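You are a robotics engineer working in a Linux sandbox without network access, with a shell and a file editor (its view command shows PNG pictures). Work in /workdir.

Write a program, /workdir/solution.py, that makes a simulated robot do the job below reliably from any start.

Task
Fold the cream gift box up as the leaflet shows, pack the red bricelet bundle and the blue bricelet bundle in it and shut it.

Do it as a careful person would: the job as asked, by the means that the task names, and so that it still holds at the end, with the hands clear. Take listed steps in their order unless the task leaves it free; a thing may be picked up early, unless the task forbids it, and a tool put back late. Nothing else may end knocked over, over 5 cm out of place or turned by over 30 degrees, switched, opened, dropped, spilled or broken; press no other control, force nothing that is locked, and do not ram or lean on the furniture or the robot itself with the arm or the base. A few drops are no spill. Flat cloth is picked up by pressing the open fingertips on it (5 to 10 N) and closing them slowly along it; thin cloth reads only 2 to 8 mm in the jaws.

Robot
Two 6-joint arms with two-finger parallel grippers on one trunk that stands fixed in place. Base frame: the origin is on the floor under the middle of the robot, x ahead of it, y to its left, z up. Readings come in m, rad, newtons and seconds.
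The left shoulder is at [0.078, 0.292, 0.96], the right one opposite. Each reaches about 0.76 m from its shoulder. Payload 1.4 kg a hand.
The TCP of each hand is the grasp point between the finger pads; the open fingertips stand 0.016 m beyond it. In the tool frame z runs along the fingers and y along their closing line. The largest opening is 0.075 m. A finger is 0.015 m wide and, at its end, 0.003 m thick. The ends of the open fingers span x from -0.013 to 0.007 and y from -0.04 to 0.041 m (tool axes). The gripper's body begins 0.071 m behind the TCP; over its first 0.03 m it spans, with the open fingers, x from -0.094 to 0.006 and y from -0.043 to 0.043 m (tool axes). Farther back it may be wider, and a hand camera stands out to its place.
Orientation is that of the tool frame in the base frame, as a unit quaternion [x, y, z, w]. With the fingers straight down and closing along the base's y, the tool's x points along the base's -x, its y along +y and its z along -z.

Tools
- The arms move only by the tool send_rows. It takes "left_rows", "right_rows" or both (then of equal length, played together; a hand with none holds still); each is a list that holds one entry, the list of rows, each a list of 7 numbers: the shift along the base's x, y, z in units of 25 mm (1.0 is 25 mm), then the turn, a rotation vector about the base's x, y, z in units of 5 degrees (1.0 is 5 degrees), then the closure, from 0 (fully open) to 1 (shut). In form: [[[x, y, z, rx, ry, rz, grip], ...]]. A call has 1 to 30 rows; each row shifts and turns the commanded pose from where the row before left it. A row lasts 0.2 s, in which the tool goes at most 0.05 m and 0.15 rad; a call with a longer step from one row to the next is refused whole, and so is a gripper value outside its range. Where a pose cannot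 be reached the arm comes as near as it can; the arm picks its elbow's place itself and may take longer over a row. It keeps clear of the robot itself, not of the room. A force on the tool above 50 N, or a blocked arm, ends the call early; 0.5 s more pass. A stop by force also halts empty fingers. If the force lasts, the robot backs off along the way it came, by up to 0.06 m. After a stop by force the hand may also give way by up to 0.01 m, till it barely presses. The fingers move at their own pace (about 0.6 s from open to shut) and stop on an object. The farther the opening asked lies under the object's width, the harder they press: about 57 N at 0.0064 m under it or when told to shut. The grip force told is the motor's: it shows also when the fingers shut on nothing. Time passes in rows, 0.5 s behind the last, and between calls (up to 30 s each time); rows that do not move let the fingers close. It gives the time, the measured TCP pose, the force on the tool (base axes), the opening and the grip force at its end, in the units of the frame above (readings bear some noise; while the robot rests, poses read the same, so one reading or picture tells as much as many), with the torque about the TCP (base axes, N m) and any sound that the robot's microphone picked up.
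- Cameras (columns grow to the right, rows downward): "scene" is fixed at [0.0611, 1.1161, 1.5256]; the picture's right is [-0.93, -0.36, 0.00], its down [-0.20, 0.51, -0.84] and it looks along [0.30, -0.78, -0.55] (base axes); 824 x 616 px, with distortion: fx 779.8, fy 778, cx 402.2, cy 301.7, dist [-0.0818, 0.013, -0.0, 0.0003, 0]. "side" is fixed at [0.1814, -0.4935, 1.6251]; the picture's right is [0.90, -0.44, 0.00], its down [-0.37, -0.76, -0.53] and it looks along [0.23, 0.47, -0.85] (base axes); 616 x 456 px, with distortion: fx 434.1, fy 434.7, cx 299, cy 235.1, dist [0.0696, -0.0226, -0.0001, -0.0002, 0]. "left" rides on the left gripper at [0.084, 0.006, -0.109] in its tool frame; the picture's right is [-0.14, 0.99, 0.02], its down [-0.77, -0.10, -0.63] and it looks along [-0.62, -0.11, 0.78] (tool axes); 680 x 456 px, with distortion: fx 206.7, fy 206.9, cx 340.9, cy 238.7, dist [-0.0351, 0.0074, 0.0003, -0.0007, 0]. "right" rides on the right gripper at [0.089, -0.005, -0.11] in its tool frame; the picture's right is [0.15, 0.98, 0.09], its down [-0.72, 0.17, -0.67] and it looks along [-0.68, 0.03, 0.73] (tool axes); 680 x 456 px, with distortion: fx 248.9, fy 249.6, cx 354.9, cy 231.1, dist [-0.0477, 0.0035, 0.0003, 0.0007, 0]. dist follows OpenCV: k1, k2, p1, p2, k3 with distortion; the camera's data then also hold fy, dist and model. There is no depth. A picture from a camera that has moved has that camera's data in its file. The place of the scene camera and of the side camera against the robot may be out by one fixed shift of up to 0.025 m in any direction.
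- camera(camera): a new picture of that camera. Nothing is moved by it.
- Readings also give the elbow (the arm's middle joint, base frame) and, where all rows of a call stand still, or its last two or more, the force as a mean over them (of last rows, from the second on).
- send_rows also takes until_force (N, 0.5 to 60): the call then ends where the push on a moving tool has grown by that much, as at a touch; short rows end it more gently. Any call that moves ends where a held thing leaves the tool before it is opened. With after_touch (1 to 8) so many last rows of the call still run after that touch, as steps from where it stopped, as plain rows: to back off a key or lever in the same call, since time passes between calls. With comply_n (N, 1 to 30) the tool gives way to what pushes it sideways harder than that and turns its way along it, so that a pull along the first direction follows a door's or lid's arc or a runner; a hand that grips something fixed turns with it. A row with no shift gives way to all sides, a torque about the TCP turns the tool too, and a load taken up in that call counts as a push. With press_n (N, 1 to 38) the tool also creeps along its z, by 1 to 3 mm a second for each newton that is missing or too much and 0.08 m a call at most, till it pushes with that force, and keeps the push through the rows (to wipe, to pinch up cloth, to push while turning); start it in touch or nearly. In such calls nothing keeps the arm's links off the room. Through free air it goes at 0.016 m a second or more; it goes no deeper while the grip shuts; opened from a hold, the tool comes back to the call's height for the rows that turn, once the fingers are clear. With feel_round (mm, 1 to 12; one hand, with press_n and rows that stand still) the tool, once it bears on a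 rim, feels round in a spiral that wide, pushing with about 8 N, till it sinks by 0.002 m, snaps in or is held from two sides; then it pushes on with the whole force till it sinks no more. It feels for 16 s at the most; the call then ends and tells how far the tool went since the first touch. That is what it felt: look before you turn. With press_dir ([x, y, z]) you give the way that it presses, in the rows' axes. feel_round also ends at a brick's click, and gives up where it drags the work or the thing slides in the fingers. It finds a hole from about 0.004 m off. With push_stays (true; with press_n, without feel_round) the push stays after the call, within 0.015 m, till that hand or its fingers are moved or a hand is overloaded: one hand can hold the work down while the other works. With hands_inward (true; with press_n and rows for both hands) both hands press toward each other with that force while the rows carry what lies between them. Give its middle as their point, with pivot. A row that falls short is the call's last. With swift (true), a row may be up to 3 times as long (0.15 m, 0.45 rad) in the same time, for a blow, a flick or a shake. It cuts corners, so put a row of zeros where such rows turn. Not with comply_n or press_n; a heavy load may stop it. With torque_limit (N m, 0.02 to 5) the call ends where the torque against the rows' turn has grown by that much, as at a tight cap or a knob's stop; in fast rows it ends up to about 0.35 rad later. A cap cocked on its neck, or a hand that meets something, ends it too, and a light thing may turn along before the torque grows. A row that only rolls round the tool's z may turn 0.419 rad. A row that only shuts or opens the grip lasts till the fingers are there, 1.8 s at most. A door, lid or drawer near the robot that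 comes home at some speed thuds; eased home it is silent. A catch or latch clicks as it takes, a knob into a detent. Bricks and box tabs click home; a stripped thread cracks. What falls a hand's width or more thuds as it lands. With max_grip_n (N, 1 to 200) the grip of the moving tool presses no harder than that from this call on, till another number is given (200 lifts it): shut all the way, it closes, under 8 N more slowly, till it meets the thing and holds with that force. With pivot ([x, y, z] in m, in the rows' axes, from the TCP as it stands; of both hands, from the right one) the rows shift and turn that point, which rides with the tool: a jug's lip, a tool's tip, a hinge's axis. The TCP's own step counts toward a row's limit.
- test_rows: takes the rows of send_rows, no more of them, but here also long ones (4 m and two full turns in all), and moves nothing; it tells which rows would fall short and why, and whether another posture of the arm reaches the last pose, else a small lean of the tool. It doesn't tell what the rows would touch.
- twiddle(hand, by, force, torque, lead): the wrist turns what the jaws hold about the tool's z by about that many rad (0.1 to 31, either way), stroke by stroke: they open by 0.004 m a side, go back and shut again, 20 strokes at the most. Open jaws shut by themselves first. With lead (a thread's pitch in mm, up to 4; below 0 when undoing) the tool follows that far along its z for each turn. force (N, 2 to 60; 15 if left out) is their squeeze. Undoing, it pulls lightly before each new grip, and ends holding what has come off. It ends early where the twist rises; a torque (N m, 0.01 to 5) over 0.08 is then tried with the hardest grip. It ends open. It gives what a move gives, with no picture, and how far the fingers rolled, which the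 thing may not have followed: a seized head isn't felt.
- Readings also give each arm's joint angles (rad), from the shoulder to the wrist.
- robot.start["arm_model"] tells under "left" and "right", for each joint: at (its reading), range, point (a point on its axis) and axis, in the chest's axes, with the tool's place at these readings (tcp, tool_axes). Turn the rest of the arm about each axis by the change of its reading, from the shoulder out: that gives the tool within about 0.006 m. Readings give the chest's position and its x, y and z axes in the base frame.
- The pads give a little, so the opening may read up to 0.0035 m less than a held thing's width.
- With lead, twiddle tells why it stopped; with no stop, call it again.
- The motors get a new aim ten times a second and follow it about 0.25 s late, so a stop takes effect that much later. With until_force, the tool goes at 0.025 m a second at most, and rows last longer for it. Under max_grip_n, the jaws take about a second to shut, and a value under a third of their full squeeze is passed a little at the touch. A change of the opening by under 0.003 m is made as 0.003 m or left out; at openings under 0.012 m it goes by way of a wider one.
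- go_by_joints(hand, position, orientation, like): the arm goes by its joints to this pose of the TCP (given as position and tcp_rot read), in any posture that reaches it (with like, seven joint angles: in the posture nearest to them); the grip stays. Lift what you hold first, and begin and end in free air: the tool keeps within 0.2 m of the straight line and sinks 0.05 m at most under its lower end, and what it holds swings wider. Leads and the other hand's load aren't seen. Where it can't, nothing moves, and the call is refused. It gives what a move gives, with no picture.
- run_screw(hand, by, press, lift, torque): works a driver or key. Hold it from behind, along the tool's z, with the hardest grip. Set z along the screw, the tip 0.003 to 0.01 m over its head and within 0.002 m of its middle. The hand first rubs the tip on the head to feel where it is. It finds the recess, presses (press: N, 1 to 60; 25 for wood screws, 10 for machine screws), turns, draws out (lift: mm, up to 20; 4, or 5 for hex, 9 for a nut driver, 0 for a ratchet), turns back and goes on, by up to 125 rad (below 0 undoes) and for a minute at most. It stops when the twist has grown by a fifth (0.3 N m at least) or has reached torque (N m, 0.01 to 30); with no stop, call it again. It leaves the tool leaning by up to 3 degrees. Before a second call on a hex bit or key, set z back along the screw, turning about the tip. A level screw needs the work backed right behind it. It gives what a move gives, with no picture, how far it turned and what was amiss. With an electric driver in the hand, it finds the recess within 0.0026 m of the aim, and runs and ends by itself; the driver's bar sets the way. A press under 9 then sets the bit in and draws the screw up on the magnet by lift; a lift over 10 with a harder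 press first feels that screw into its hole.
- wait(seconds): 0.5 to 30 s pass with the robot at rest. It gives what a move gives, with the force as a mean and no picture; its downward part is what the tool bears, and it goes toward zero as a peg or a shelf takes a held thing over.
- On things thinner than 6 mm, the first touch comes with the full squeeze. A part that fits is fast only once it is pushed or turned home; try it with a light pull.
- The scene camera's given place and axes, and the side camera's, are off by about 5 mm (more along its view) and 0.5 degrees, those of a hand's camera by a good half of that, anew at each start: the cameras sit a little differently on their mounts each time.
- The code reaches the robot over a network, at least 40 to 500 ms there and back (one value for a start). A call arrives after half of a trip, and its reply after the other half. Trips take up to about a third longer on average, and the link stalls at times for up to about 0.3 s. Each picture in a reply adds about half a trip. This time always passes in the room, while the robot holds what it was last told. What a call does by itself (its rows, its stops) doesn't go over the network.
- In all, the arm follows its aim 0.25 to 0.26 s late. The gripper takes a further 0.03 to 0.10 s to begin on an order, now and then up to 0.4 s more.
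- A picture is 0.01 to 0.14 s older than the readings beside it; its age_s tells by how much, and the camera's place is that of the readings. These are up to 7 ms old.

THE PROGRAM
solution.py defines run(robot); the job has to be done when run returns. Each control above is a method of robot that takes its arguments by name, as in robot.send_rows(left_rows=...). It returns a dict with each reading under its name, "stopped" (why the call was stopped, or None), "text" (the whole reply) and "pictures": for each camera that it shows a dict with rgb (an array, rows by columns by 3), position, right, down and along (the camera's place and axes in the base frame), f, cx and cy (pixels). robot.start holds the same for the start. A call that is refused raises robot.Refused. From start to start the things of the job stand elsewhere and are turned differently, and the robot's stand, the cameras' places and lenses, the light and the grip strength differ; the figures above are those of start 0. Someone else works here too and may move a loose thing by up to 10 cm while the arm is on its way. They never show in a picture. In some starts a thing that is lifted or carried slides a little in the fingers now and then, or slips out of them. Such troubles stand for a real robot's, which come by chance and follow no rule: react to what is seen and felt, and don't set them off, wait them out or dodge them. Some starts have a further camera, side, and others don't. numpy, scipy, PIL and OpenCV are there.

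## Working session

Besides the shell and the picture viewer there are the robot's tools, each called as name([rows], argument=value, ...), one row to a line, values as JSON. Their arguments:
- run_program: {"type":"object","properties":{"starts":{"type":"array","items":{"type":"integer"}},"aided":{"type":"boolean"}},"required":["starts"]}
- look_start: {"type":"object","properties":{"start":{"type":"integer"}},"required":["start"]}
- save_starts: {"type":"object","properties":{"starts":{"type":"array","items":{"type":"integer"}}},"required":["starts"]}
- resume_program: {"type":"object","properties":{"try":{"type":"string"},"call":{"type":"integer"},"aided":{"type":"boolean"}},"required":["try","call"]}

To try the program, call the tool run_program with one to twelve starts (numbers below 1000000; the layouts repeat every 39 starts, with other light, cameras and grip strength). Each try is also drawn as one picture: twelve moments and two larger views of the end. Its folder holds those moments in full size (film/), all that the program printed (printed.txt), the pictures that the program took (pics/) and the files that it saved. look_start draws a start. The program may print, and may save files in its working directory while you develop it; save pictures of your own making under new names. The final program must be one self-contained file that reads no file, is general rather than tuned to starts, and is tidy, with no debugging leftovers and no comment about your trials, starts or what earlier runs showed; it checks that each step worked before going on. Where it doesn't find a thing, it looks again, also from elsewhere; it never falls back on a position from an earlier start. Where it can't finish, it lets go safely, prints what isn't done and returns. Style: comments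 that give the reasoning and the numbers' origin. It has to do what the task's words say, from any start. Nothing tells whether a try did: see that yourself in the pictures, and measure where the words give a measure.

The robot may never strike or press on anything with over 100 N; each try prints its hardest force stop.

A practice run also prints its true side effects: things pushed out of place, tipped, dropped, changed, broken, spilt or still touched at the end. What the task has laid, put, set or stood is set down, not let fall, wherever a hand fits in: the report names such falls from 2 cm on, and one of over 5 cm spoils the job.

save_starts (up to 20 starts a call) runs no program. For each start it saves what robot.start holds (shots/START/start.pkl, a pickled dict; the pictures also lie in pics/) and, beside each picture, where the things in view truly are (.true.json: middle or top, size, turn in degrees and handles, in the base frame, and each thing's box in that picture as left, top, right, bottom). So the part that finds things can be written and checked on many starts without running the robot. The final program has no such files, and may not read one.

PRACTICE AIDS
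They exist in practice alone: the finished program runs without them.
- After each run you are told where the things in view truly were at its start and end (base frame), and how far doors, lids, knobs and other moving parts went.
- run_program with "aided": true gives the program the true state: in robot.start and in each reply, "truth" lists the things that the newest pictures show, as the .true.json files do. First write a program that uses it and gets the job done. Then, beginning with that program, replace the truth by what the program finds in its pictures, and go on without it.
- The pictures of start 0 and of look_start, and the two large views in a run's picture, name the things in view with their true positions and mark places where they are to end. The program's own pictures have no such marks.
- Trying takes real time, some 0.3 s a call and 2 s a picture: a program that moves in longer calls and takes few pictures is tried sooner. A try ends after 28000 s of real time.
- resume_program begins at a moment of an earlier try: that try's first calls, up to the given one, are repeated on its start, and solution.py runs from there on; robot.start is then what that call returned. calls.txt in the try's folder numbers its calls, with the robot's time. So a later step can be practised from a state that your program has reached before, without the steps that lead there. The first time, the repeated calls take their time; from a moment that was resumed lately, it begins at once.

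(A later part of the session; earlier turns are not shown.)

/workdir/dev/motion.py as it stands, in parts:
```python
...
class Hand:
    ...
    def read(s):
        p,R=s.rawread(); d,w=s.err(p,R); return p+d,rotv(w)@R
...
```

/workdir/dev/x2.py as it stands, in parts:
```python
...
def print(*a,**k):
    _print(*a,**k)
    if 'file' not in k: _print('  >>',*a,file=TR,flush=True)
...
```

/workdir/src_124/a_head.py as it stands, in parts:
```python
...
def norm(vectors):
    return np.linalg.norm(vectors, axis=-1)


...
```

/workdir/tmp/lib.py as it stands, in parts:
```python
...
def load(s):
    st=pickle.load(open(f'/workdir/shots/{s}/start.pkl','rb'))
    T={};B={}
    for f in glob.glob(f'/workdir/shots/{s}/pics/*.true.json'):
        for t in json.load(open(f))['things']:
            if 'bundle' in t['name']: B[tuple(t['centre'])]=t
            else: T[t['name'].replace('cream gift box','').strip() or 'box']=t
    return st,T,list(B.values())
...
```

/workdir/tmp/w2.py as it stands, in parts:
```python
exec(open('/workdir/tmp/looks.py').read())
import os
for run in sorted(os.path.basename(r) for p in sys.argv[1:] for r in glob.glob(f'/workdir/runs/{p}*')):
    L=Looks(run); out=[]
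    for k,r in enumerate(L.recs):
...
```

run_program(starts=[57,58,59,60,61,62,63,64,65,66])

```text
start 57: the program ran to its end; ended at 1509 s after 718 calls; force stops 0; side effects: none; picture: runs/124_start57/film.png
truly, at the start (base frame, m): cream gift box middle [0.36, -0.004, 0.744], turned -11.0 degrees; bricelet bundle middle [0.384, 0.413, 0.755], turned -58.0 degrees; cream gift box inside top [0.36, -0.003, 0.745], turned -11.0 degrees; bricelet bundle middle [0.381, -0.304, 0.755], turned -8.0 degrees; cream gift box lid middle [0.398, 0.199, 0.744], turned to 0.0 degrees (shut 90.0, open 0.0); cream gift box left lid wing middle [0.309, 0.219, 0.744], turned to 0.0 degrees (shut 90.0, open 0.0); cream gift box back wall middle [0.379, 0.1, 0.744], turned to -0.0 degrees (shut 90.0, open 0.0); cream gift box left back ear middle [0.28, 0.118, 0.744], turned to 0.0 degrees (shut 90.0, open 0.0); cream gift box right lid wing middle [0.489, 0.185, 0.744], turned to 0.0 degrees (shut 90.0, open 0.0); cream gift box wall top middle [0.335, -0.135, 0.744], turned to -0.0 degrees (shut 90.0, open 0.0); cream gift box front wall middle [0.34, -0.109, 0.744], turned to -0.0 degrees (shut 90.0, open 0.0); cream gift box inner wall middle [0.33, -0.161, 0.744], turned to -0.0 degrees (shut 90.0, open 0.0); cream gift box lid flap middle [0.416, 0.293, 0.744], turned to 0.0 degrees (shut 90.0, open 0.0); cream gift box right back ear middle [0.479, 0.08, 0.744], turned to 0.0 degrees (shut 90.0, open 0.0); cream gift box left front ear middle [0.24, -0.091, 0.744], turned to -0.0 degrees (shut 90.0, open 0.0); cream gift box left side middle [0.26, 0.015, 0.744], turned to 0.0 degrees (shut 90.0, open 0.0)
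truly, at the end (base frame, m): cream gift box wall top middle [0.408, -0.079, 0.791], turned to 81.9 degrees (shut 90.0, open 0.0); cream gift box front wall middle [0.408, -0.082, 0.768], turned to 89.4 degrees (shut 90.0, open 0.0); cream gift box inner wall middle [0.408, -0.075, 0.769], turned to 97.1 degrees (shut 90.0, open 0.0); cream gift box back wall middle [0.405, 0.084, 0.768], turned to 87.5 degrees (shut 90.0, open 0.0)
truly, parts that move: cream gift box lid turns from 90 (shut) to 0 (open) degrees: 0 at the start, -1.9 to 94.5 on the way, 94.5 at the end; cream gift box left lid wing turns from 90 (shut) to 0 (open) degrees: 0 at the start, -0.4 to 172 on the way, 98.9 at the end; cream gift box back wall turns from 90 (shut) to 0 (open) degrees: -0 at the start, -2 to 90.6 on the way, 87.5 at the end; cream gift box left back ear turns from 90 (shut) to 0 (open) degrees: 0 at the start, -76.8 to 164.1 on the way, 89.4 at the end; cream gift box right lid wing turns from 90 (shut) to 0 (open) degrees: 0 at the start, 0 to 172 on the way, 99 at the end; cream gift box wall top turns from 90 (shut) to 0 (open) degrees: -0 at the start, -0.1 to 98.4 on the way, 81.9 at the end; cream gift box front wall turns from 90 (shut) to 0 (open) degrees: -0 at the start, -0 to 90.7 on the way, 89.4 at the end; cream gift box inner wall turns from 90 (shut) to 0 (open) degrees: -0 at the start, -0 to 109.7 on the way, 97.1 at the end
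The box is folded, packed and shut.

start 58: the program ran to its end; ended at 1593 s after 745 calls; force stops 1, the hardest at 50 N; side effects: none; picture: runs/124_start58/film.png
truly, at the start (base frame, m): cream gift box middle [0.347, -0.043, 0.74], turned -139.0 degrees; bricelet bundle middle [0.333, 0.234, 0.751], turned 18.0 degrees; cream gift box inside top [0.348, -0.044, 0.741], turned -139.0 degrees; bricelet bundle middle [0.354, -0.353, 0.751], turned 126.0 degrees; cream gift box left front ear middle [0.352, 0.115, 0.74], turned to -0.0 degrees (shut 90.0, open 0.0); cream gift box right back ear middle [0.34, -0.199, 0.74], turned to 0.0 degrees (shut 90.0, open 0.0); cream gift box wall top middle [0.254, 0.063, 0.74], turned to -0.0 degrees (shut 90.0, open 0.0); cream gift box inner wall middle [0.236, 0.083, 0.74], turned to 0.0 degrees (shut 90.0, open 0.0); cream gift box front wall middle [0.272, 0.042, 0.74], turned to -0.0 degrees (shut 90.0, open 0.0); cream gift box right lid wing middle [0.421, -0.276, 0.74], turned to 0.0 degrees (shut 90.0, open 0.0); cream gift box right side middle [0.266, -0.115, 0.74], turned to 0.0 degrees (shut 90.0, open 0.0); cream gift box back wall middle [0.422, -0.128, 0.74], turned to -0.0 degrees (shut 90.0, open 0.0); cream gift box left side middle [0.429, 0.028, 0.74], turned to 0.0 degrees (shut 90.0, open 0.0); cream gift box lid middle [0.493, -0.209, 0.74], turned to 0.0 degrees (shut 90.0, open 0.0); cream gift box right front ear middle [0.19, -0.028, 0.74], turned to -0.0 degrees (shut 90.0, open 0.0); cream gift box lid flap middle [0.561, -0.287, 0.74], turned to 0.0 degrees (shut 90.0, open 0.0)
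truly, at the end (base frame, m): cream gift box middle [0.406, 0.036, 0.74], turned 178.0 degrees; cream gift box wall top middle [0.409, 0.122, 0.789], turned to 79.6 degrees (shut 90.0, open 0.0); cream gift box front wall middle [0.409, 0.125, 0.765], turned to 89.5 degrees (shut 90.0, open 0.0); cream gift box inner wall middle [0.408, 0.118, 0.766], turned to 99.4 degrees (shut 90.0, open 0.0); cream gift box lid flap middle [0.408, 0.114, 0.769], turned to 87.1 degrees (shut 90.0, open 0.0); cream gift box right back ear middle [0.347, -0.047, 0.764], turned to 89.5 degrees (shut 90.0, open 0.0); cream gift box back wall middle [0.403, -0.053, 0.765], turned to 87.4 degrees (shut 90.0, open 0.0); cream gift box right side middle [0.322, 0.039, 0.765], turned to 90.4 degrees (shut 90.0, open 0.0); cream gift box right lid wing middle [0.329, 0.035, 0.77], turned to 98.5 degrees (shut 90.0, open 0.0)
truly, parts that move: cream gift box left front ear turns from 90 (shut) to 0 (open) degrees: -0 at the start, -77.3 to 164.7 on the way, 89.6 at the end; cream gift box right back ear turns from 90 (shut) to 0 (open) degrees: 0 at the start, -78 to 164.2 on the way, 89.5 at the end; cream gift box wall top turns from 90 (shut) to 0 (open) degrees: -0 at the start, -0.1 to 98.5 on the way, 79.6 at the end; cream gift box inner wall turns from 90 (shut) to 0 (open) degrees: 0 at the start, 0 to 113.6 on the way, 99.4 at the end; cream gift box front wall turns from 90 (shut) to 0 (open) degrees: -0 at the start, -0 to 90.7 on the way, 89.5 at the end; cream gift box right lid wing turns from 90 (shut) to 0 (open) degrees: 0 at the start, 0 to 172 on the way, 98.5 at the end; cream gift box right side turns from 90 (shut) to 0 (open) degrees: 0 at the start, 0 to 160.7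 on the way, 90.4 at the end; cream gift box back wall turns from 90 (shut) to 0 (open) degrees: -0 at the start, -3.9 to 90.6 on the way, 87.4 at the end
the near side wall off the table: stopped in row 9 (right hand): the force on the tool passed its limit at 50 N (the readings are from after the stop); the commanded pose is now the measured one
The box is folded, packed and shut.

start 59: the program ran to its end; ended at 1648 s after 680 calls; force stops 1, the hardest at 50 N; side effects: none; picture: runs/124_start59/film.png
truly, at the start (base frame, m): cream gift box middle [0.368, 0.206, 0.736], turned -157.0 degrees; bricelet bundle middle [0.484, 0.497, 0.747], turned 114.0 degrees; cream gift box inside top [0.369, 0.204, 0.738], turned -157.0 degrees; bricelet bundle middle [0.614, -0.13, 0.747], turned 59.0 degrees; cream gift box inner wall middle [0.306, 0.353, 0.736], turned to 0.0 degrees (shut 90.0, open 0.0); cream gift box wall top middle [0.316, 0.329, 0.736], turned to -0.0 degrees (shut 90.0, open 0.0); cream gift box front wall middle [0.326, 0.306, 0.736], turned to -0.0 degrees (shut 90.0, open 0.0); cream gift box right front ear middle [0.234, 0.269, 0.736], turned to -0.0 degrees (shut 90.0, open 0.0); cream gift box lid flap middle [0.49, -0.081, 0.736], turned to 0.0 degrees (shut 90.0, open 0.0); cream gift box left front ear middle [0.416, 0.346, 0.736], turned to -0.0 degrees (shut 90.0, open 0.0); cream gift box right lid wing middle [0.37, -0.028, 0.736], turned to 0.0 degrees (shut 90.0, open 0.0)
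truly, at the end (base frame, m): cream gift box middle [0.413, 0.019, 0.736], turned 179.0 degrees; cream gift box inside top [0.413, 0.018, 0.738], turned 179.0 degrees; cream gift box wall top middle [0.414, 0.103, 0.781], turned to 80.7 degrees (shut 90.0, open 0.0); cream gift box front wall middle [0.414, 0.106, 0.759], turned to 89.4 degrees (shut 90.0, open 0.0); cream gift box inner wall middle [0.414, 0.099, 0.76], turned to 98.3 degrees (shut 90.0, open 0.0); cream gift box lid flap middle [0.414, 0.094, 0.762], turned to 86.5 degrees (shut 90.0, open 0.0); cream gift box right back ear middle [0.361, -0.063, 0.758], turned to 89.4 degrees (shut 90.0, open 0.0); cream gift box back wall middle [0.412, -0.068, 0.759], turned to 87.2 degrees (shut 90.0, open 0.0); leaflet middle [0.704, 0.29, 0.867], turned -72.0 degrees
truly, parts that move: cream gift box inner wall turns from 90 (shut) to 0 (open) degrees: 0 at the start, 0 to 113.7 on the way, 98.3 at the end; cream gift box wall top turns from 90 (shut) to 0 (open) degrees: -0 at the start, -0 to 98.6 on the way, 80.7 at the end; cream gift box front wall turns from 90 (shut) to 0 (open) degrees: -0 at the start, -0 to 90.9 on the way, 89.4 at the end; cream gift box right front ear turns from 90 (shut) to 0 (open) degrees: -0 at the start, -78.7 to 164.9 on the way, 89.6 at the end; cream gift box lid flap turns from 90 (shut) to 0 (open) degrees: 0 at the start, -45.8 to 112 on the way, 86.5 at the end; cream gift box left front ear turns from 90 (shut) to 0 (open) degrees: -0 at the start, -78.4 to 160.9 on the way, 89.6 at the end; cream gift box right lid wing turns from 90 (shut) to 0 (open) degrees: 0 at the start, 0 to 172 on the way, 97.9 at the end; cream gift box left side turns from 90 (shut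) to 0 (open) degrees: 0 at the start, 0 to 160.7 on the way, 90.1 at the end
the near side wall off the table: stopped in row 9 (right hand): the force on the tool passed its limit at 50 N (the readings are from after the stop); the commanded pose is now the measured one
The box is folded, packed and shut.

start 60: the program ran to its end; ended at 1369 s after 629 calls; force stops 0; side effects: none; picture: runs/124_start60/film.png
truly, at the start (base frame, m): cream gift box middle [0.357, -0.061, 0.732], turned -18.0 degrees; bricelet bundle middle [0.394, 0.393, 0.743], turned 160.0 degrees; cream gift box inside top [0.357, -0.06, 0.733], turned -18.0 degrees; bricelet bundle middle [0.416, -0.471, 0.743], turned 73.0 degrees; cream gift box lid flap middle [0.451, 0.221, 0.732], turned to 0.0 degrees (shut 90.0, open 0.0); cream gift box left lid wing middle [0.34, 0.161, 0.732], turned to 0.0 degrees (shut 90.0, open 0.0); cream gift box lid middle [0.421, 0.131, 0.732], turned to 0.0 degrees (shut 90.0, open 0.0); cream gift box inner wall middle [0.308, -0.209, 0.732], turned to 0.0 degrees (shut 90.0, open 0.0); cream gift box wall top middle [0.316, -0.185, 0.732], turned to 0.0 degrees (shut 90.0, open 0.0); cream gift box right front ear middle [0.415, -0.192, 0.732], turned to -0.0 degrees (shut 90.0, open 0.0)
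truly, at the end (base frame, m): cream gift box wall top middle [0.412, -0.106, 0.777], turned to 80.7 degrees (shut 90.0, open 0.0); cream gift box front wall middle [0.412, -0.11, 0.755], turned to 89.4 degrees (shut 90.0, open 0.0); cream gift box lid flap middle [0.412, -0.098, 0.763], turned to 87.8 degrees (shut 90.0, open 0.0); cream gift box inner wall middle [0.412, -0.103, 0.756], turned to 98.3 degrees (shut 90.0, open 0.0); cream gift box back wall middle [0.409, 0.055, 0.754], turned to 87.1 degrees (shut 90.0, open 0.0)
truly, parts that move: cream gift box lid flap turns from 90 (shut) to 0 (open) degrees: 0 at the start, -46.6 to 108.6 on the way, 87.8 at the end; cream gift box left lid wing turns from 90 (shut) to 0 (open) degrees: 0 at the start, -0.2 to 172 on the way, 99.4 at the end; cream gift box lid turns from 90 (shut) to 0 (open) degrees: 0 at the start, -2.1 to 91.4 on the way, 91.4 at the end; cream gift box inner wall turns from 90 (shut) to 0 (open) degrees: 0 at the start, 0 to 113.4 on the way, 98.3 at the end; cream gift box wall top turns from 90 (shut) to 0 (open) degrees: 0 at the start, 0 to 98.4 on the way, 80.7 at the end; cream gift box right front ear turns from 90 (shut) to 0 (open) degrees: -0 at the start, -78.9 to 164.2 on the way, 89.5 at the end; cream gift box left back ear turns from 90 (shut) to 0 (open) degrees: 0 at the start, -78.9 to 164.4 on the way, 89.4 at the end; cream gift box right lid wing turns from 90 (shut) to 0 (open) degrees: 0 at the start, 0 to 172 on the way, 99 at the end
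The box is folded, packed and shut.

start 61: the program ran to its end; ended at 1760 s after 726 calls; force stops 0; side effects: none; picture: runs/124_start61/film.png
truly, at the start (base frame, m): cream gift box middle [0.356, -0.189, 0.735], turned -6.0 degrees; bricelet bundle middle [0.405, -0.531, 0.745], turned -165.0 degrees; cream gift box inside top [0.356, -0.187, 0.736], turned -6.0 degrees; bricelet bundle middle [0.438, 0.285, 0.745], turned 103.0 degrees; cream gift box left front ear middle [0.239, -0.296, 0.735], turned to -0.0 degrees (shut 90.0, open 0.0); cream gift box front wall middle [0.343, -0.306, 0.735], turned to -0.0 degrees (shut 90.0, open 0.0); cream gift box wall top middle [0.34, -0.334, 0.735], turned to -0.0 degrees (shut 90.0, open 0.0); cream gift box inner wall middle [0.337, -0.361, 0.735], turned to 0.0 degrees (shut 90.0, open 0.0); cream gift box left side middle [0.251, -0.178, 0.735], turned to 0.0 degrees (shut 90.0, open 0.0); cream gift box lid flap middle [0.391, 0.147, 0.735], turned to 0.0 degrees (shut 90.0, open 0.0); cream gift box right front ear middle [0.447, -0.318, 0.735], turned to -0.0 degrees (shut 90.0, open 0.0); cream gift box right side middle [0.46, -0.2, 0.735], turned to 0.0 degrees (shut 90.0, open 0.0); cream gift box left back ear middle [0.264, -0.061, 0.735], turned to 0.0 degrees (shut 90.0, open 0.0); cream gift box back wall middle [0.368, -0.072, 0.735], turned to -0.0 degrees (shut 90.0, open 0.0); cream gift box right back ear middle [0.472, -0.083, 0.735], turned to 0.0 degrees (shut 90.0, open 0.0); cream gift box lid middle [0.38, 0.04, 0.735], turned to 0.0 degrees (shut 90.0, open 0.0)
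truly, at the end (base frame, m): cream gift box middle [0.412, -0.007, 0.735], turned -2.0 degrees; bricelet bundle middle [0.445, -0.005, 0.748], turned -92.0 degrees; cream gift box inside top [0.412, -0.005, 0.736], turned -2.0 degrees; bricelet bundle middle [0.377, -0.003, 0.748], turned -93.0 degrees; cream gift box wall top middle [0.409, -0.097, 0.784], turned to 80.8 degrees (shut 90.0, open 0.0); cream gift box left front ear middle [0.358, -0.095, 0.759], turned to 89.6 degrees (shut 90.0, open 0.0); cream gift box front wall middle [0.409, -0.1, 0.759], turned to 89.5 degrees (shut 90.0, open 0.0); cream gift box left back ear middle [0.363, 0.085, 0.759], turned to 89.4 degrees (shut 90.0, open 0.0); cream gift box inner wall middle [0.409, -0.093, 0.76], turned to 98.2 degrees (shut 90.0, open 0.0); cream gift box lid flap middle [0.409, -0.089, 0.764], turned to 87.3 degrees (shut 90.0, open 0.0); cream gift box back wall middle [0.416, 0.087, 0.759], turned to 87.4 degrees (shut 90.0, open 0.0); cream gift box right front ear middle [0.46, -0.099, 0.759], turned to 89.6 degrees (shut 90.0, open 0.0); cream gift box right back ear middle [0.468, 0.081, 0.759], turned to 89.5 degrees (shut 90.0, open 0.0)
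truly, parts that move: cream gift box left front ear turns from 90 (shut) to 0 (open) degrees: -0 at the start, -76.8 to 164.3 on the way, 89.6 at the end; cream gift box front wall turns from 90 (shut) to 0 (open) degrees: -0 at the start, -0 to 90.7 on the way, 89.5 at the end; cream gift box wall top turns from 90 (shut) to 0 (open) degrees: -0 at the start, -0 to 98.5 on the way, 80.8 at the end; cream gift box inner wall turns from 90 (shut) to 0 (open) degrees: 0 at the start, 0 to 113.5 on the way, 98.2 at the end; cream gift box left side turns from 90 (shut) to 0 (open) degrees: 0 at the start, 0 to 160.4 on the way, 89.9 at the end; cream gift box lid flap turns from 90 (shut) to 0 (open) degrees: 0 at the start, -47.6 to 110.5 on the way, 87.3 at the end; cream gift box right front ear turns from 90 (shut) to 0 (open) degrees: -0 at the start, -77.5 to 162.5 on the way, 89.6 at the end; cream gift box right side turns from 90 (shut) to 0 (open) degrees: 0 at the start, 0 to 160.6 on the way, 90.7 at the end
The box is folded, packed and shut.

start 62: the program ran to its end; ended at 1314 s after 610 calls; force stops 0; side effects: none; picture: runs/124_start62/film.png
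truly, at the start (base frame, m): cream gift box middle [0.437, 0.068, 0.739], turned 9.0 degrees; bricelet bundle middle [0.288, 0.515, 0.75], turned 178.0 degrees; cream gift box inside top [0.437, 0.07, 0.741], turned 9.0 degrees; bricelet bundle middle [0.512, -0.244, 0.75], turned 112.0 degrees; cream gift box left lid wing middle [0.311, 0.262, 0.739], turned to 0.0 degrees (shut 90.0, open 0.0); cream gift box left front ear middle [0.353, -0.056, 0.739], turned to -0.0 degrees (shut 90.0, open 0.0); cream gift box lid middle [0.404, 0.274, 0.739], turned to 0.0 degrees (shut 90.0, open 0.0); cream gift box left back ear middle [0.319, 0.156, 0.739], turned to 0.0 degrees (shut 90.0, open 0.0); cream gift box back wall middle [0.42, 0.174, 0.739], turned to -0.0 degrees (shut 90.0, open 0.0); cream gift box lid flap middle [0.388, 0.37, 0.739], turned to 0.0 degrees (shut 90.0, open 0.0); cream gift box wall top middle [0.459, -0.064, 0.739], turned to -0.0 degrees (shut 90.0, open 0.0); cream gift box left side middle [0.336, 0.051, 0.739], turned to 0.0 degrees (shut 90.0, open 0.0); cream gift box inner wall middle [0.463, -0.089, 0.739], turned to -0.0 degrees (shut 90.0, open 0.0); cream gift box front wall middle [0.454, -0.037, 0.739], turned to -0.0 degrees (shut 90.0, open 0.0); cream gift box right lid wing middle [0.495, 0.292, 0.739], turned to 0.0 degrees (shut 90.0, open 0.0); cream gift box right back ear middle [0.521, 0.19, 0.739], turned to 0.0 degrees (shut 90.0, open 0.0)
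truly, at the end (base frame, m): cream gift box inside top [0.416, -0.016, 0.741], turned 1.0 degrees; cream gift box wall top middle [0.417, -0.098, 0.786], turned to 80.4 degrees (shut 90.0, open 0.0); cream gift box front wall middle [0.417, -0.102, 0.763], turned to 89.5 degrees (shut 90.0, open 0.0); cream gift box inner wall middle [0.417, -0.095, 0.764], turned to 98.6 degrees (shut 90.0, open 0.0); cream gift box back wall middle [0.414, 0.067, 0.763], turned to 87.4 degrees (shut 90.0, open 0.0)
truly, parts that move: cream gift box left lid wing turns from 90 (shut) to 0 (open) degrees: 0 at the start, 0 to 172 on the way, 98.4 at the end; cream gift box left front ear turns from 90 (shut) to 0 (open) degrees: -0 at the start, -77.8 to 165.5 on the way, 89.6 at the end; cream gift box lid turns from 90 (shut) to 0 (open) degrees: 0 at the start, -2 to 93.7 on the way, 93.7 at the end; cream gift box left back ear turns from 90 (shut) to 0 (open) degrees: 0 at the start, -77.8 to 164.2 on the way, 89.4 at the end; cream gift box back wall turns from 90 (shut) to 0 (open) degrees: -0 at the start, -1.4 to 90.6 on the way, 87.4 at the end; cream gift box lid flap turns from 90 (shut) to 0 (open) degrees: 0 at the start, -45.4 to 113.5 on the way, 86 at the end; cream gift box wall top turns from 90 (shut) to 0 (open) degrees: -0 at the start, -0 to 98.7 on the way, 80.4 at the end; cream gift box left side turns from 90 (shut) to 0 (open) degrees: 0 at the start, 0 to 160.5 on the way, 90.2 at the end
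The box is folded, packed and shut.

start 63: the program ran to its end; ended at 1660 s after 714 calls; force stops 0; side effects: none; picture: runs/124_start63/film.png
truly, at the start (base frame, m): cream gift box middle [0.555, 0.071, 0.738], turned 41.0 degrees; bricelet bundle middle [0.562, -0.37, 0.749], turned -112.0 degrees; cream gift box inside top [0.553, 0.073, 0.74], turned 41.0 degrees; bricelet bundle middle [0.497, 0.44, 0.749], turned -125.0 degrees; cream gift box left lid wing middle [0.34, 0.186, 0.738], turned to 0.0 degrees (shut 90.0, open 0.0); cream gift box left back ear middle [0.407, 0.094, 0.738], turned to 0.0 degrees (shut 90.0, open 0.0); cream gift box lid middle [0.408, 0.24, 0.738], turned to 0.0 degrees (shut 90.0, open 0.0); cream gift box back wall middle [0.479, 0.158, 0.738], turned to -0.0 degrees (shut 90.0, open 0.0); cream gift box lid flap middle [0.339, 0.319, 0.738], turned to 0.0 degrees (shut 90.0, open 0.0); cream gift box left side middle [0.482, 0.008, 0.738], turned to 0.0 degrees (shut 90.0, open 0.0); cream gift box right lid wing middle [0.471, 0.3, 0.738], turned to 0.0 degrees (shut 90.0, open 0.0); cream gift box right back ear middle [0.553, 0.221, 0.738], turned to 0.0 degrees (shut 90.0, open 0.0); cream gift box right side middle [0.628, 0.135, 0.738], turned to 0.0 degrees (shut 90.0, open 0.0); cream gift box left front ear middle [0.557, -0.079, 0.738], turned to -0.0 degrees (shut 90.0, open 0.0)
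truly, at the end (base frame, m): cream gift box middle [0.432, -0.006, 0.738], turned 1.0 degrees; bricelet bundle middle [0.46, 0.0, 0.752], turned -89.0 degrees; cream gift box inside top [0.432, -0.005, 0.74], turned 1.0 degrees; bricelet bundle middle [0.399, -0.002, 0.752], turned 90.0 degrees; cream gift box left front ear middle [0.387, -0.096, 0.761], turned to 89.5 degrees (shut 90.0, open 0.0); cream gift box wall top middle [0.434, -0.095, 0.784], turned to 81.6 degrees (shut 90.0, open 0.0); cream gift box front wall middle [0.434, -0.099, 0.761], turned to 89.4 degrees (shut 90.0, open 0.0); cream gift box lid flap middle [0.434, -0.087, 0.768], turned to 87.5 degrees (shut 90.0, open 0.0); cream gift box left back ear middle [0.382, 0.081, 0.761], turned to 89.4 degrees (shut 90.0, open 0.0); cream gift box back wall middle [0.43, 0.087, 0.761], turned to 87.2 degrees (shut 90.0, open 0.0); cream gift box right back ear middle [0.478, 0.083, 0.761], turned to 89.4 degrees (shut 90.0, open 0.0)
truly, parts that move: cream gift box left lid wing turns from 90 (shut) to 0 (open) degrees: 0 at the start, 0 to 172 on the way, 98.3 at the end; cream gift box left back ear turns from 90 (shut) to 0 (open) degrees: 0 at the start, -77.4 to 164.3 on the way, 89.4 at the end; cream gift box lid turns from 90 (shut) to 0 (open) degrees: 0 at the start, -2.1 to 91.9 on the way, 91.9 at the end; cream gift box back wall turns from 90 (shut) to 0 (open) degrees: -0 at the start, -1.4 to 90.6 on the way, 87.2 at the end; cream gift box lid flap turns from 90 (shut) to 0 (open) degrees: 0 at the start, -46.6 to 109.3 on the way, 87.5 at the end; cream gift box left side turns from 90 (shut) to 0 (open) degrees: 0 at the start, 0 to 160.3 on the way, 90.3 at the end; cream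 gift box right lid wing turns from 90 (shut) to 0 (open) degrees: 0 at the start, 0 to 172 on the way, 99 at the end; cream gift box right back ear turns from 90 (shut) to 0 (open) degrees: 0 at the start, -78.4 to 165.1 on the way, 89.4 at the end
the lid's near wing in: not yet as it should be
The box is folded, packed and shut.

start 64: the program ran to its end; ended at 1755 s after 683 calls; force stops 0; side effects: none; picture: runs/124_start64/film.png
truly, at the start (base frame, m): cream gift box middle [0.427, -0.095, 0.749], turned 26.0 degrees; bricelet bundle middle [0.506, 0.304, 0.76], turned -173.0 degrees; cream gift box inside top [0.427, -0.093, 0.75], turned 26.0 degrees; bricelet bundle middle [0.522, -0.369, 0.76], turned 162.0 degrees; cream gift box left side middle [0.333, -0.14, 0.749], turned to -0.0 degrees (shut 90.0, open 0.0); cream gift box left back ear middle [0.288, -0.045, 0.749], turned to 0.0 degrees (shut 90.0, open 0.0); cream gift box left front ear middle [0.379, -0.235, 0.749], turned to -0.0 degrees (shut 90.0, open 0.0); cream gift box back wall middle [0.381, 0.001, 0.749], turned to -0.0 degrees (shut 90.0, open 0.0); cream gift box front wall middle [0.473, -0.19, 0.749], turned to -0.0 degrees (shut 90.0, open 0.0); cream gift box wall top middle [0.486, -0.216, 0.749], turned to -0.0 degrees (shut 90.0, open 0.0); cream gift box left lid wing middle [0.251, 0.053, 0.749], turned to 0.0 degrees (shut 90.0, open 0.0); cream gift box inner wall middle [0.498, -0.241, 0.749], turned to -0.0 degrees (shut 90.0, open 0.0); cream gift box lid middle [0.337, 0.091, 0.749], turned to 0.0 degrees (shut 90.0, open 0.0); cream gift box right side middle [0.521, -0.049, 0.749], turned to -0.0 degrees (shut 90.0, open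 0.0); cream gift box right back ear middle [0.475, 0.045, 0.749], turned to 0.0 degrees (shut 90.0, open 0.0); cream gift box right front ear middle [0.567, -0.144, 0.749], turned to -0.0 degrees (shut 90.0, open 0.0)
truly, at the end (base frame, m): cream gift box middle [0.39, -0.036, 0.749], turned 1.0 degrees; bricelet bundle middle [0.356, -0.027, 0.763], turned 90.0 degrees; cream gift box inside top [0.39, -0.035, 0.75], turned 1.0 degrees; cream gift box wall top middle [0.392, -0.114, 0.8], turned to 81.1 degrees (shut 90.0, open 0.0); cream gift box left front ear middle [0.341, -0.114, 0.774], turned to 89.6 degrees (shut 90.0, open 0.0); cream gift box front wall middle [0.392, -0.117, 0.774], turned to 89.5 degrees (shut 90.0, open 0.0); cream gift box inner wall middle [0.392, -0.11, 0.776], turned to 98.0 degrees (shut 90.0, open 0.0); cream gift box lid flap middle [0.391, -0.105, 0.779], turned to 87.4 degrees (shut 90.0, open 0.0); cream gift box right front ear middle [0.442, -0.113, 0.774], turned to 89.6 degrees (shut 90.0, open 0.0); cream gift box left back ear middle [0.338, 0.04, 0.774], turned to 89.5 degrees (shut 90.0, open 0.0); cream gift box left side middle [0.311, -0.038, 0.774], turned to 90.2 degrees (shut 90.0, open 0.0); cream gift box left lid wing middle [0.319, -0.034, 0.78], turned to 98.8 degrees (shut 90.0, open 0.0); cream gift box back wall middle [0.389, 0.045, 0.774], turned to 87.5 degrees (shut 90.0, open 0.0); cream gift box lid middle [0.39, -0.029, 0.8], turned to 92.3 degrees (shut 90.0, open 0.0)
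truly, parts that move: cream gift box left side turns from 90 (shut) to 0 (open) degrees: -0 at the start, -0 to 160.7 on the way, 90.2 at the end; cream gift box left back ear turns from 90 (shut) to 0 (open) degrees: 0 at the start, -77.6 to 164.4 on the way, 89.5 at the end; cream gift box left front ear turns from 90 (shut) to 0 (open) degrees: -0 at the start, -77.8 to 165.8 on the way, 89.6 at the end; cream gift box back wall turns from 90 (shut) to 0 (open) degrees: -0 at the start, -6.3 to 90.6 on the way, 87.5 at the end; cream gift box front wall turns from 90 (shut) to 0 (open) degrees: -0 at the start, -0 to 90.7 on the way, 89.5 at the end; cream gift box wall top turns from 90 (shut) to 0 (open) degrees: -0 at the start, -0.1 to 98.7 on the way, 81.1 at the end; cream gift box left lid wing turns from 90 (shut) to 0 (open) degrees: 0 at the start, 0 to 172 on the way, 98.8 at the end; cream gift box inner wall turns from 90 (shut) to 0 (open) degrees: -0 at the start, -0 to 111.5 on the way, 98 at the end
The box is folded, packed and shut.

start 65: the program ran to its end; ended at 1567 s after 668 calls; force stops 0; side effects: none; picture: runs/124_start65/film.png
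truly, at the start (base frame, m): cream gift box middle [0.454, -0.023, 0.735], turned 8.0 degrees; bricelet bundle middle [0.575, 0.382, 0.746], turned -178.0 degrees; cream gift box inside top [0.454, -0.021, 0.737], turned 8.0 degrees; bricelet bundle middle [0.354, -0.282, 0.746], turned -144.0 degrees; cream gift box left front ear middle [0.365, -0.156, 0.735], turned to -0.0 degrees (shut 90.0, open 0.0); cream gift box left side middle [0.349, -0.037, 0.735], turned to 0.0 degrees (shut 90.0, open 0.0); cream gift box front wall middle [0.47, -0.139, 0.735], turned to -0.0 degrees (shut 90.0, open 0.0); cream gift box wall top middle [0.473, -0.165, 0.735], turned to 0.0 degrees (shut 90.0, open 0.0); cream gift box inner wall middle [0.477, -0.19, 0.735], turned to 0.0 degrees (shut 90.0, open 0.0); cream gift box left back ear middle [0.334, 0.078, 0.735], turned to 0.0 degrees (shut 90.0, open 0.0); cream gift box back wall middle [0.439, 0.092, 0.735], turned to -0.0 degrees (shut 90.0, open 0.0); cream gift box lid flap middle [0.41, 0.308, 0.735], turned to 0.0 degrees (shut 90.0, open 0.0); cream gift box right front ear middle [0.576, -0.128, 0.735], turned to -0.0 degrees (shut 90.0, open 0.0); cream gift box right side middle [0.56, -0.009, 0.735], turned to 0.0 degrees (shut 90.0, open 0.0); cream gift box left lid wing middle [0.328, 0.193, 0.735], turned to 0.0 degrees (shut 90.0, open 0.0); cream gift box right back ear middle [0.544, 0.106, 0.735], turned to 0.0 degrees (shut 90.0, open 0.0)
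truly, at the end (base frame, m): cream gift box wall top middle [0.44, -0.109, 0.781], turned to 80.8 degrees (shut 90.0, open 0.0); cream gift box front wall middle [0.44, -0.113, 0.758], turned to 89.4 degrees (shut 90.0, open 0.0); cream gift box inner wall middle [0.44, -0.106, 0.759], turned to 98.2 degrees (shut 90.0, open 0.0); cream gift box back wall middle [0.428, 0.075, 0.758], turned to 87.3 degrees (shut 90.0, open 0.0)
truly, parts that move: cream gift box left front ear turns from 90 (shut) to 0 (open) degrees: -0 at the start, -77.8 to 164.7 on the way, 89.6 at the end; cream gift box left side turns from 90 (shut) to 0 (open) degrees: 0 at the start, 0 to 160.5 on the way, 90.4 at the end; cream gift box front wall turns from 90 (shut) to 0 (open) degrees: -0 at the start, -0 to 90.9 on the way, 89.4 at the end; cream gift box wall top turns from 90 (shut) to 0 (open) degrees: 0 at the start, 0 to 98.5 on the way, 80.8 at the end; cream gift box inner wall turns from 90 (shut) to 0 (open) degrees: 0 at the start, 0 to 110.7 on the way, 98.2 at the end; cream gift box left back ear turns from 90 (shut) to 0 (open) degrees: 0 at the start, -77.6 to 164.7 on the way, 89.4 at the end; cream gift box back wall turns from 90 (shut) to 0 (open) degrees: -0 at the start, -2.2 to 90.6 on the way, 87.3 at the end; cream gift box lid flap turns from 90 (shut) to 0 (open) degrees: 0 at the start, -48.1 to 106.1 on the way, 86 at the end
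the lid's far wing in: not yet as it should be
The box is folded, packed and shut.

start 66: the program ran to its end; ended at 1598 s after 732 calls; force stops 0; side effects: none; picture: runs/124_start66/film.png
truly, at the start (base frame, m): cream gift box middle [0.369, 0.127, 0.751], turned -6.0 degrees; bricelet bundle middle [0.362, 0.552, 0.762], turned 13.0 degrees; cream gift box inside top [0.369, 0.128, 0.752], turned -6.0 degrees; bricelet bundle middle [0.408, -0.265, 0.762], turned 31.0 degrees; cream gift box inner wall middle [0.351, -0.046, 0.751], turned to -0.0 degrees (shut 90.0, open 0.0); cream gift box left front ear middle [0.25, 0.024, 0.751], turned to -0.0 degrees (shut 90.0, open 0.0); cream gift box wall top middle [0.354, -0.017, 0.751], turned to -0.0 degrees (shut 90.0, open 0.0); cream gift box front wall middle [0.357, 0.013, 0.751], turned to -0.0 degrees (shut 90.0, open 0.0); cream gift box left lid wing middle [0.295, 0.362, 0.751], turned to 0.0 degrees (shut 90.0, open 0.0); cream gift box left back ear middle [0.273, 0.251, 0.751], turned to 0.0 degrees (shut 90.0, open 0.0); cream gift box left side middle [0.262, 0.137, 0.751], turned to -0.0 degrees (shut 90.0, open 0.0); cream gift box right front ear middle [0.464, 0.003, 0.751], turned to -0.0 degrees (shut 90.0, open 0.0); cream gift box lid middle [0.391, 0.349, 0.751], turned to 0.0 degrees (shut 90.0, open 0.0); cream gift box back wall middle [0.38, 0.241, 0.751], turned to -0.0 degrees (shut 90.0, open 0.0); cream gift box lid flap middle [0.402, 0.453, 0.751], turned to 0.0 degrees (shut 90.0, open 0.0); cream gift box right lid wing middle [0.488, 0.343, 0.751], turned to 0.0 degrees (shut 90.0, open 0.0)
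truly, at the end (base frame, m): cream gift box middle [0.418, -0.016, 0.751], turned 6.0 degrees; bricelet bundle middle [0.384, -0.015, 0.765], turned -84.0 degrees; cream gift box inside top [0.418, -0.014, 0.752], turned 6.0 degrees; bricelet bundle middle [0.448, -0.004, 0.765], turned 96.0 degrees; cream gift box left front ear middle [0.376, -0.106, 0.777], turned to 89.6 degrees (shut 90.0, open 0.0); cream gift box wall top middle [0.428, -0.1, 0.804], turned to 81.6 degrees (shut 90.0, open 0.0); cream gift box front wall middle [0.428, -0.103, 0.777], turned to 89.5 degrees (shut 90.0, open 0.0); cream gift box inner wall middle [0.427, -0.096, 0.779], turned to 97.5 degrees (shut 90.0, open 0.0); cream gift box lid flap middle [0.427, -0.092, 0.778], turned to 86.3 degrees (shut 90.0, open 0.0); cream gift box left back ear middle [0.358, 0.063, 0.777], turned to 89.5 degrees (shut 90.0, open 0.0); cream gift box back wall middle [0.408, 0.073, 0.777], turned to 87.7 degrees (shut 90.0, open 0.0); cream gift box right front ear middle [0.479, -0.094, 0.777], turned to 89.6 degrees (shut 90.0, open 0.0); cream gift box right back ear middle [0.46, 0.074, 0.777], turned to 89.5 degrees (shut 90.0, open 0.0); cream gift box left side middle [0.338, -0.025, 0.777], turned to 90.5 degrees (shut 90.0, open 0.0); cream gift box left lid wing middle [0.345, -0.02, 0.781], turned to 97.8 degrees (shut 90.0, open 0.0)
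truly, parts that move: cream gift box inner wall turns from 90 (shut) to 0 (open) degrees: -0 at the start, -0 to 105.8 on the way, 97.5 at the end; cream gift box left front ear turns from 90 (shut) to 0 (open) degrees: -0 at the start, -76 to 164.8 on the way, 89.6 at the end; cream gift box wall top turns from 90 (shut) to 0 (open) degrees: -0 at the start, -0 to 98.5 on the way, 81.6 at the end; cream gift box front wall turns from 90 (shut) to 0 (open) degrees: -0 at the start, -0 to 90.6 on the way, 89.5 at the end; cream gift box left lid wing turns from 90 (shut) to 0 (open) degrees: 0 at the start, 0 to 171.6 on the way, 97.8 at the end; cream gift box left back ear turns from 90 (shut) to 0 (open) degrees: 0 at the start, -75.7 to 165.1 on the way, 89.5 at the end; cream gift box left side turns from 90 (shut) to 0 (open) degrees: -0 at the start, -0 to 160.2 on the way, 90.5 at the end; cream gift box right front ear turns from 90 (shut) to 0 (open) degrees: -0 at the start, -76.6 to 165.3 on the way, 89.6 at the end
The box is folded, packed and shut.
```

```bash
cd /workdir; ls runs/124_start57; ls runs/124_start57/film; ls runs/124_start57/pics | tail -24 | tr '\n' ' '; python3 -c "
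from PIL import Image; print(Image.open('runs/124_start57/film.png').size)"; tail -5 runs/124_start57/calls.txt | cut -c1-200
```

```text
calls.txt
film
film.png
pics
printed.txt
solution.py
00_0s.png
01_80s.png
02_179s.png
03_281s.png
04_450s.png
05_618s.png
06_760s.png
07_952s.png
08_1192s.png
09_1335s.png
10_1410s.png
11_1509s.png
700_right.json 700_right.png 701_scene.json 701_scene.png 702_side.json 702_side.png 705_left.json 705_left.png 709_left.json 709_left.png 710_right.json 710_right.png 711_scene.json 711_scene.png 712_side.json 712_side.png 757_left.json 757_left.png 758_right.json 758_right.png 759_scene.json 759_scene.png 760_side.json 760_side.png (1280, 1000)
714 1500.6 s camera
715 1500.8 s camera
716 1500.9 s camera
717 1506.0 s send_rows
718 1508.6 s send_rows
```

View /workdir/runs/124_start58/film.png

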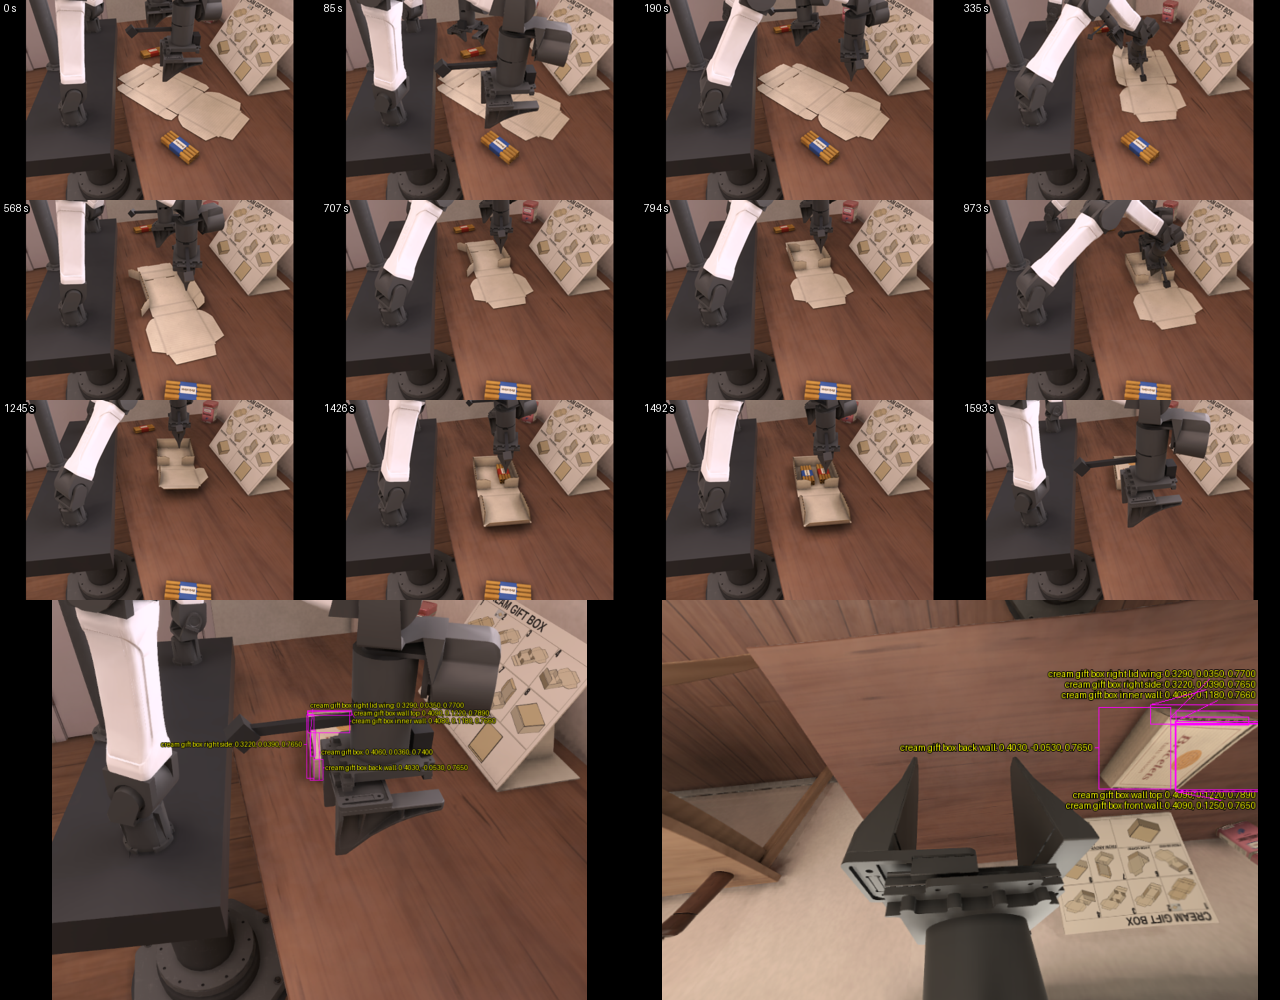

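```bash
cd /workdir; cat > tmp/ends.py <<'E'
import sys,glob,json,cv2,numpy as np
def crop(png,c,half=0.14,n=250):
    j=json.load(open(png[:-3]+'json')); im=cv2.imread(png)
    o=np.array(j['position']); A=np.array([j['right'],j['down'],j['along']])
    K=np.array([[j['f'],0,j['cx']],[0,j.get('fy',j['f']),j['cy']],[0,0,1]])
    z=(c-o)/np.linalg.norm(c-o); x=np.cross(z,[0,0,1]); x/=np.linalg.norm(x); y=np.cross(z,x)
    t=np.linspace(-half,half,n); P=c+t[None,:,None]*x+t[:,None,None]*y
    px=cv2.projectPoints(((P-o)@A.T).reshape(-1,3),np.zeros(3),np.zeros(3),K,np.array(j.get('dist',[0]*5),float))[0]
    return cv2.remap(im,px.reshape(n,n,2).astype(np.float32),None,cv2.INTER_CUBIC)
tiles=[]
for r in sorted(glob.glob(f'/workdir/runs/{sys.argv[1]}_*')):
    sc=sorted(glob.glob(r+'/pics/*_scene.png'),key=lambda p:int(p.split('/')[-1].split('_')[0]))
    k=[int(p.split('/')[-1].split('_')[0]) for p in sc[-2:]]
    c=np.array([0.415,0,0.765]); f=lambda n,cam:f'{r}/pics/{n:03d}_{cam}.png'
    near=min([f(k[0]-2,'left'),f(k[0]-1,'right')],key=lambda p:abs(json.load(open(p[:-3]+'json'))['position'][1]))
    row=np.hstack([crop(near,c),crop(f(k[1]-2,'left'),c),crop(f(k[1]-1,'right'),c)])
    cv2.putText(row,r.split('start')[-1],(4,20),0,.7,(0,255,255),2); tiles.append(row)
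if len(tiles)%2: tiles.append(tiles[0]*0)
cv2.imwrite(f'/workdir/tmp/ends{sys.argv[1]}.png',np.vstack([np.hstack(tiles[i:i+2]) for i in range(0,len(tiles),2)]))
E
python3 tmp/ends.py 124
```

```text
Traceback (most recent call last):
  File "/workdir/tmp/ends.py", line 15, in <module>
    near=min([f(k[0]-2,'left'),f(k[0]-1,'right')],key=lambda p:abs(json.load(open(p[:-3]+'json'))['position'][1]))
  File "/workdir/tmp/ends.py", line 15, in <lambda>
    near=min([f(k[0]-2,'left'),f(k[0]-1,'right')],key=lambda p:abs(json.load(open(p[:-3]+'json'))['position'][1]))
                                                                             ~~~~^^^^^^^^^^^^^^^
FileNotFoundError: [Errno 2] No such file or directory: '/workdir/runs/124_start60/pics/-02_left.json'
```

View /workdir/tmp/ends124.png

```text
The path /workdir/tmp/ends124.png does not exist. Please provide a valid path.
```

```bash
cd /workdir; for r in runs/124_*; do echo $r scene $(ls $r/pics/*_scene.png | wc -l) side $(ls $r/pics/*_side.png 2>/dev/null | wc -l) last: $(ls $r/pics/*.png | tail -7 | xargs -n1 basename | tr '\n' ' '); done
python3 - <<'E'
s=open('/workdir/tmp/ends.py').read()
a=s.index("    sc=sorted"); b=s.index("    c=np.array([0.415")
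s=s[:a]+"""    import os
    k=[n+2 for n in range(1,2000) if os.path.exists(f'{r}/pics/{n:03d}_left.png') and os.path.exists(f'{r}/pics/{n+1:03d}_right.png')][-2:]
"""+s[b:]
open('/workdir/tmp/ends.py','w').write(s)
E
python3 tmp/ends.py 124
```

```text
runs/124_start57 scene 35 side 35 last: 710_right.png 711_scene.png 712_side.png 757_left.png 758_right.png 759_scene.png 760_side.png
runs/124_start58 scene 33 side 33 last: 736_right.png 737_scene.png 738_side.png 787_left.png 788_right.png 789_scene.png 790_side.png
runs/124_start59 scene 34 side 34 last: 671_right.png 672_scene.png 673_side.png 719_left.png 720_right.png 721_scene.png 722_side.png
runs/124_start60 scene 2 side 33 last: 633_right.png 637_left.png 638_right.png 639_side.png 683_left.png 684_right.png 685_side.png
runs/124_start61 scene 36 side 2 last: 719_right.png 723_left.png 724_right.png 725_scene.png 769_left.png 770_right.png 771_scene.png
runs/124_start62 scene 30 side 30 last: 604_right.png 605_scene.png 606_side.png 653_left.png 654_right.png 655_scene.png 656_side.png
runs/124_start63 scene 37 side 2 last: 705_right.png 709_left.png 710_right.png 711_scene.png 757_left.png 758_right.png 759_scene.png
runs/124_start64 scene 33 side 2 last: 677_right.png 681_left.png 682_right.png 683_scene.png 726_left.png 727_right.png 728_scene.png
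runs/124_start65 scene 33 side 33 last: 663_right.png 664_scene.png 665_side.png 709_left.png 710_right.png 711_scene.png 712_side.png
runs/124_start66 scene 31 side 2 last: 725_right.png 729_left.png 730_right.png 731_scene.png 775_left.png 776_right.png 777_scene.png
```

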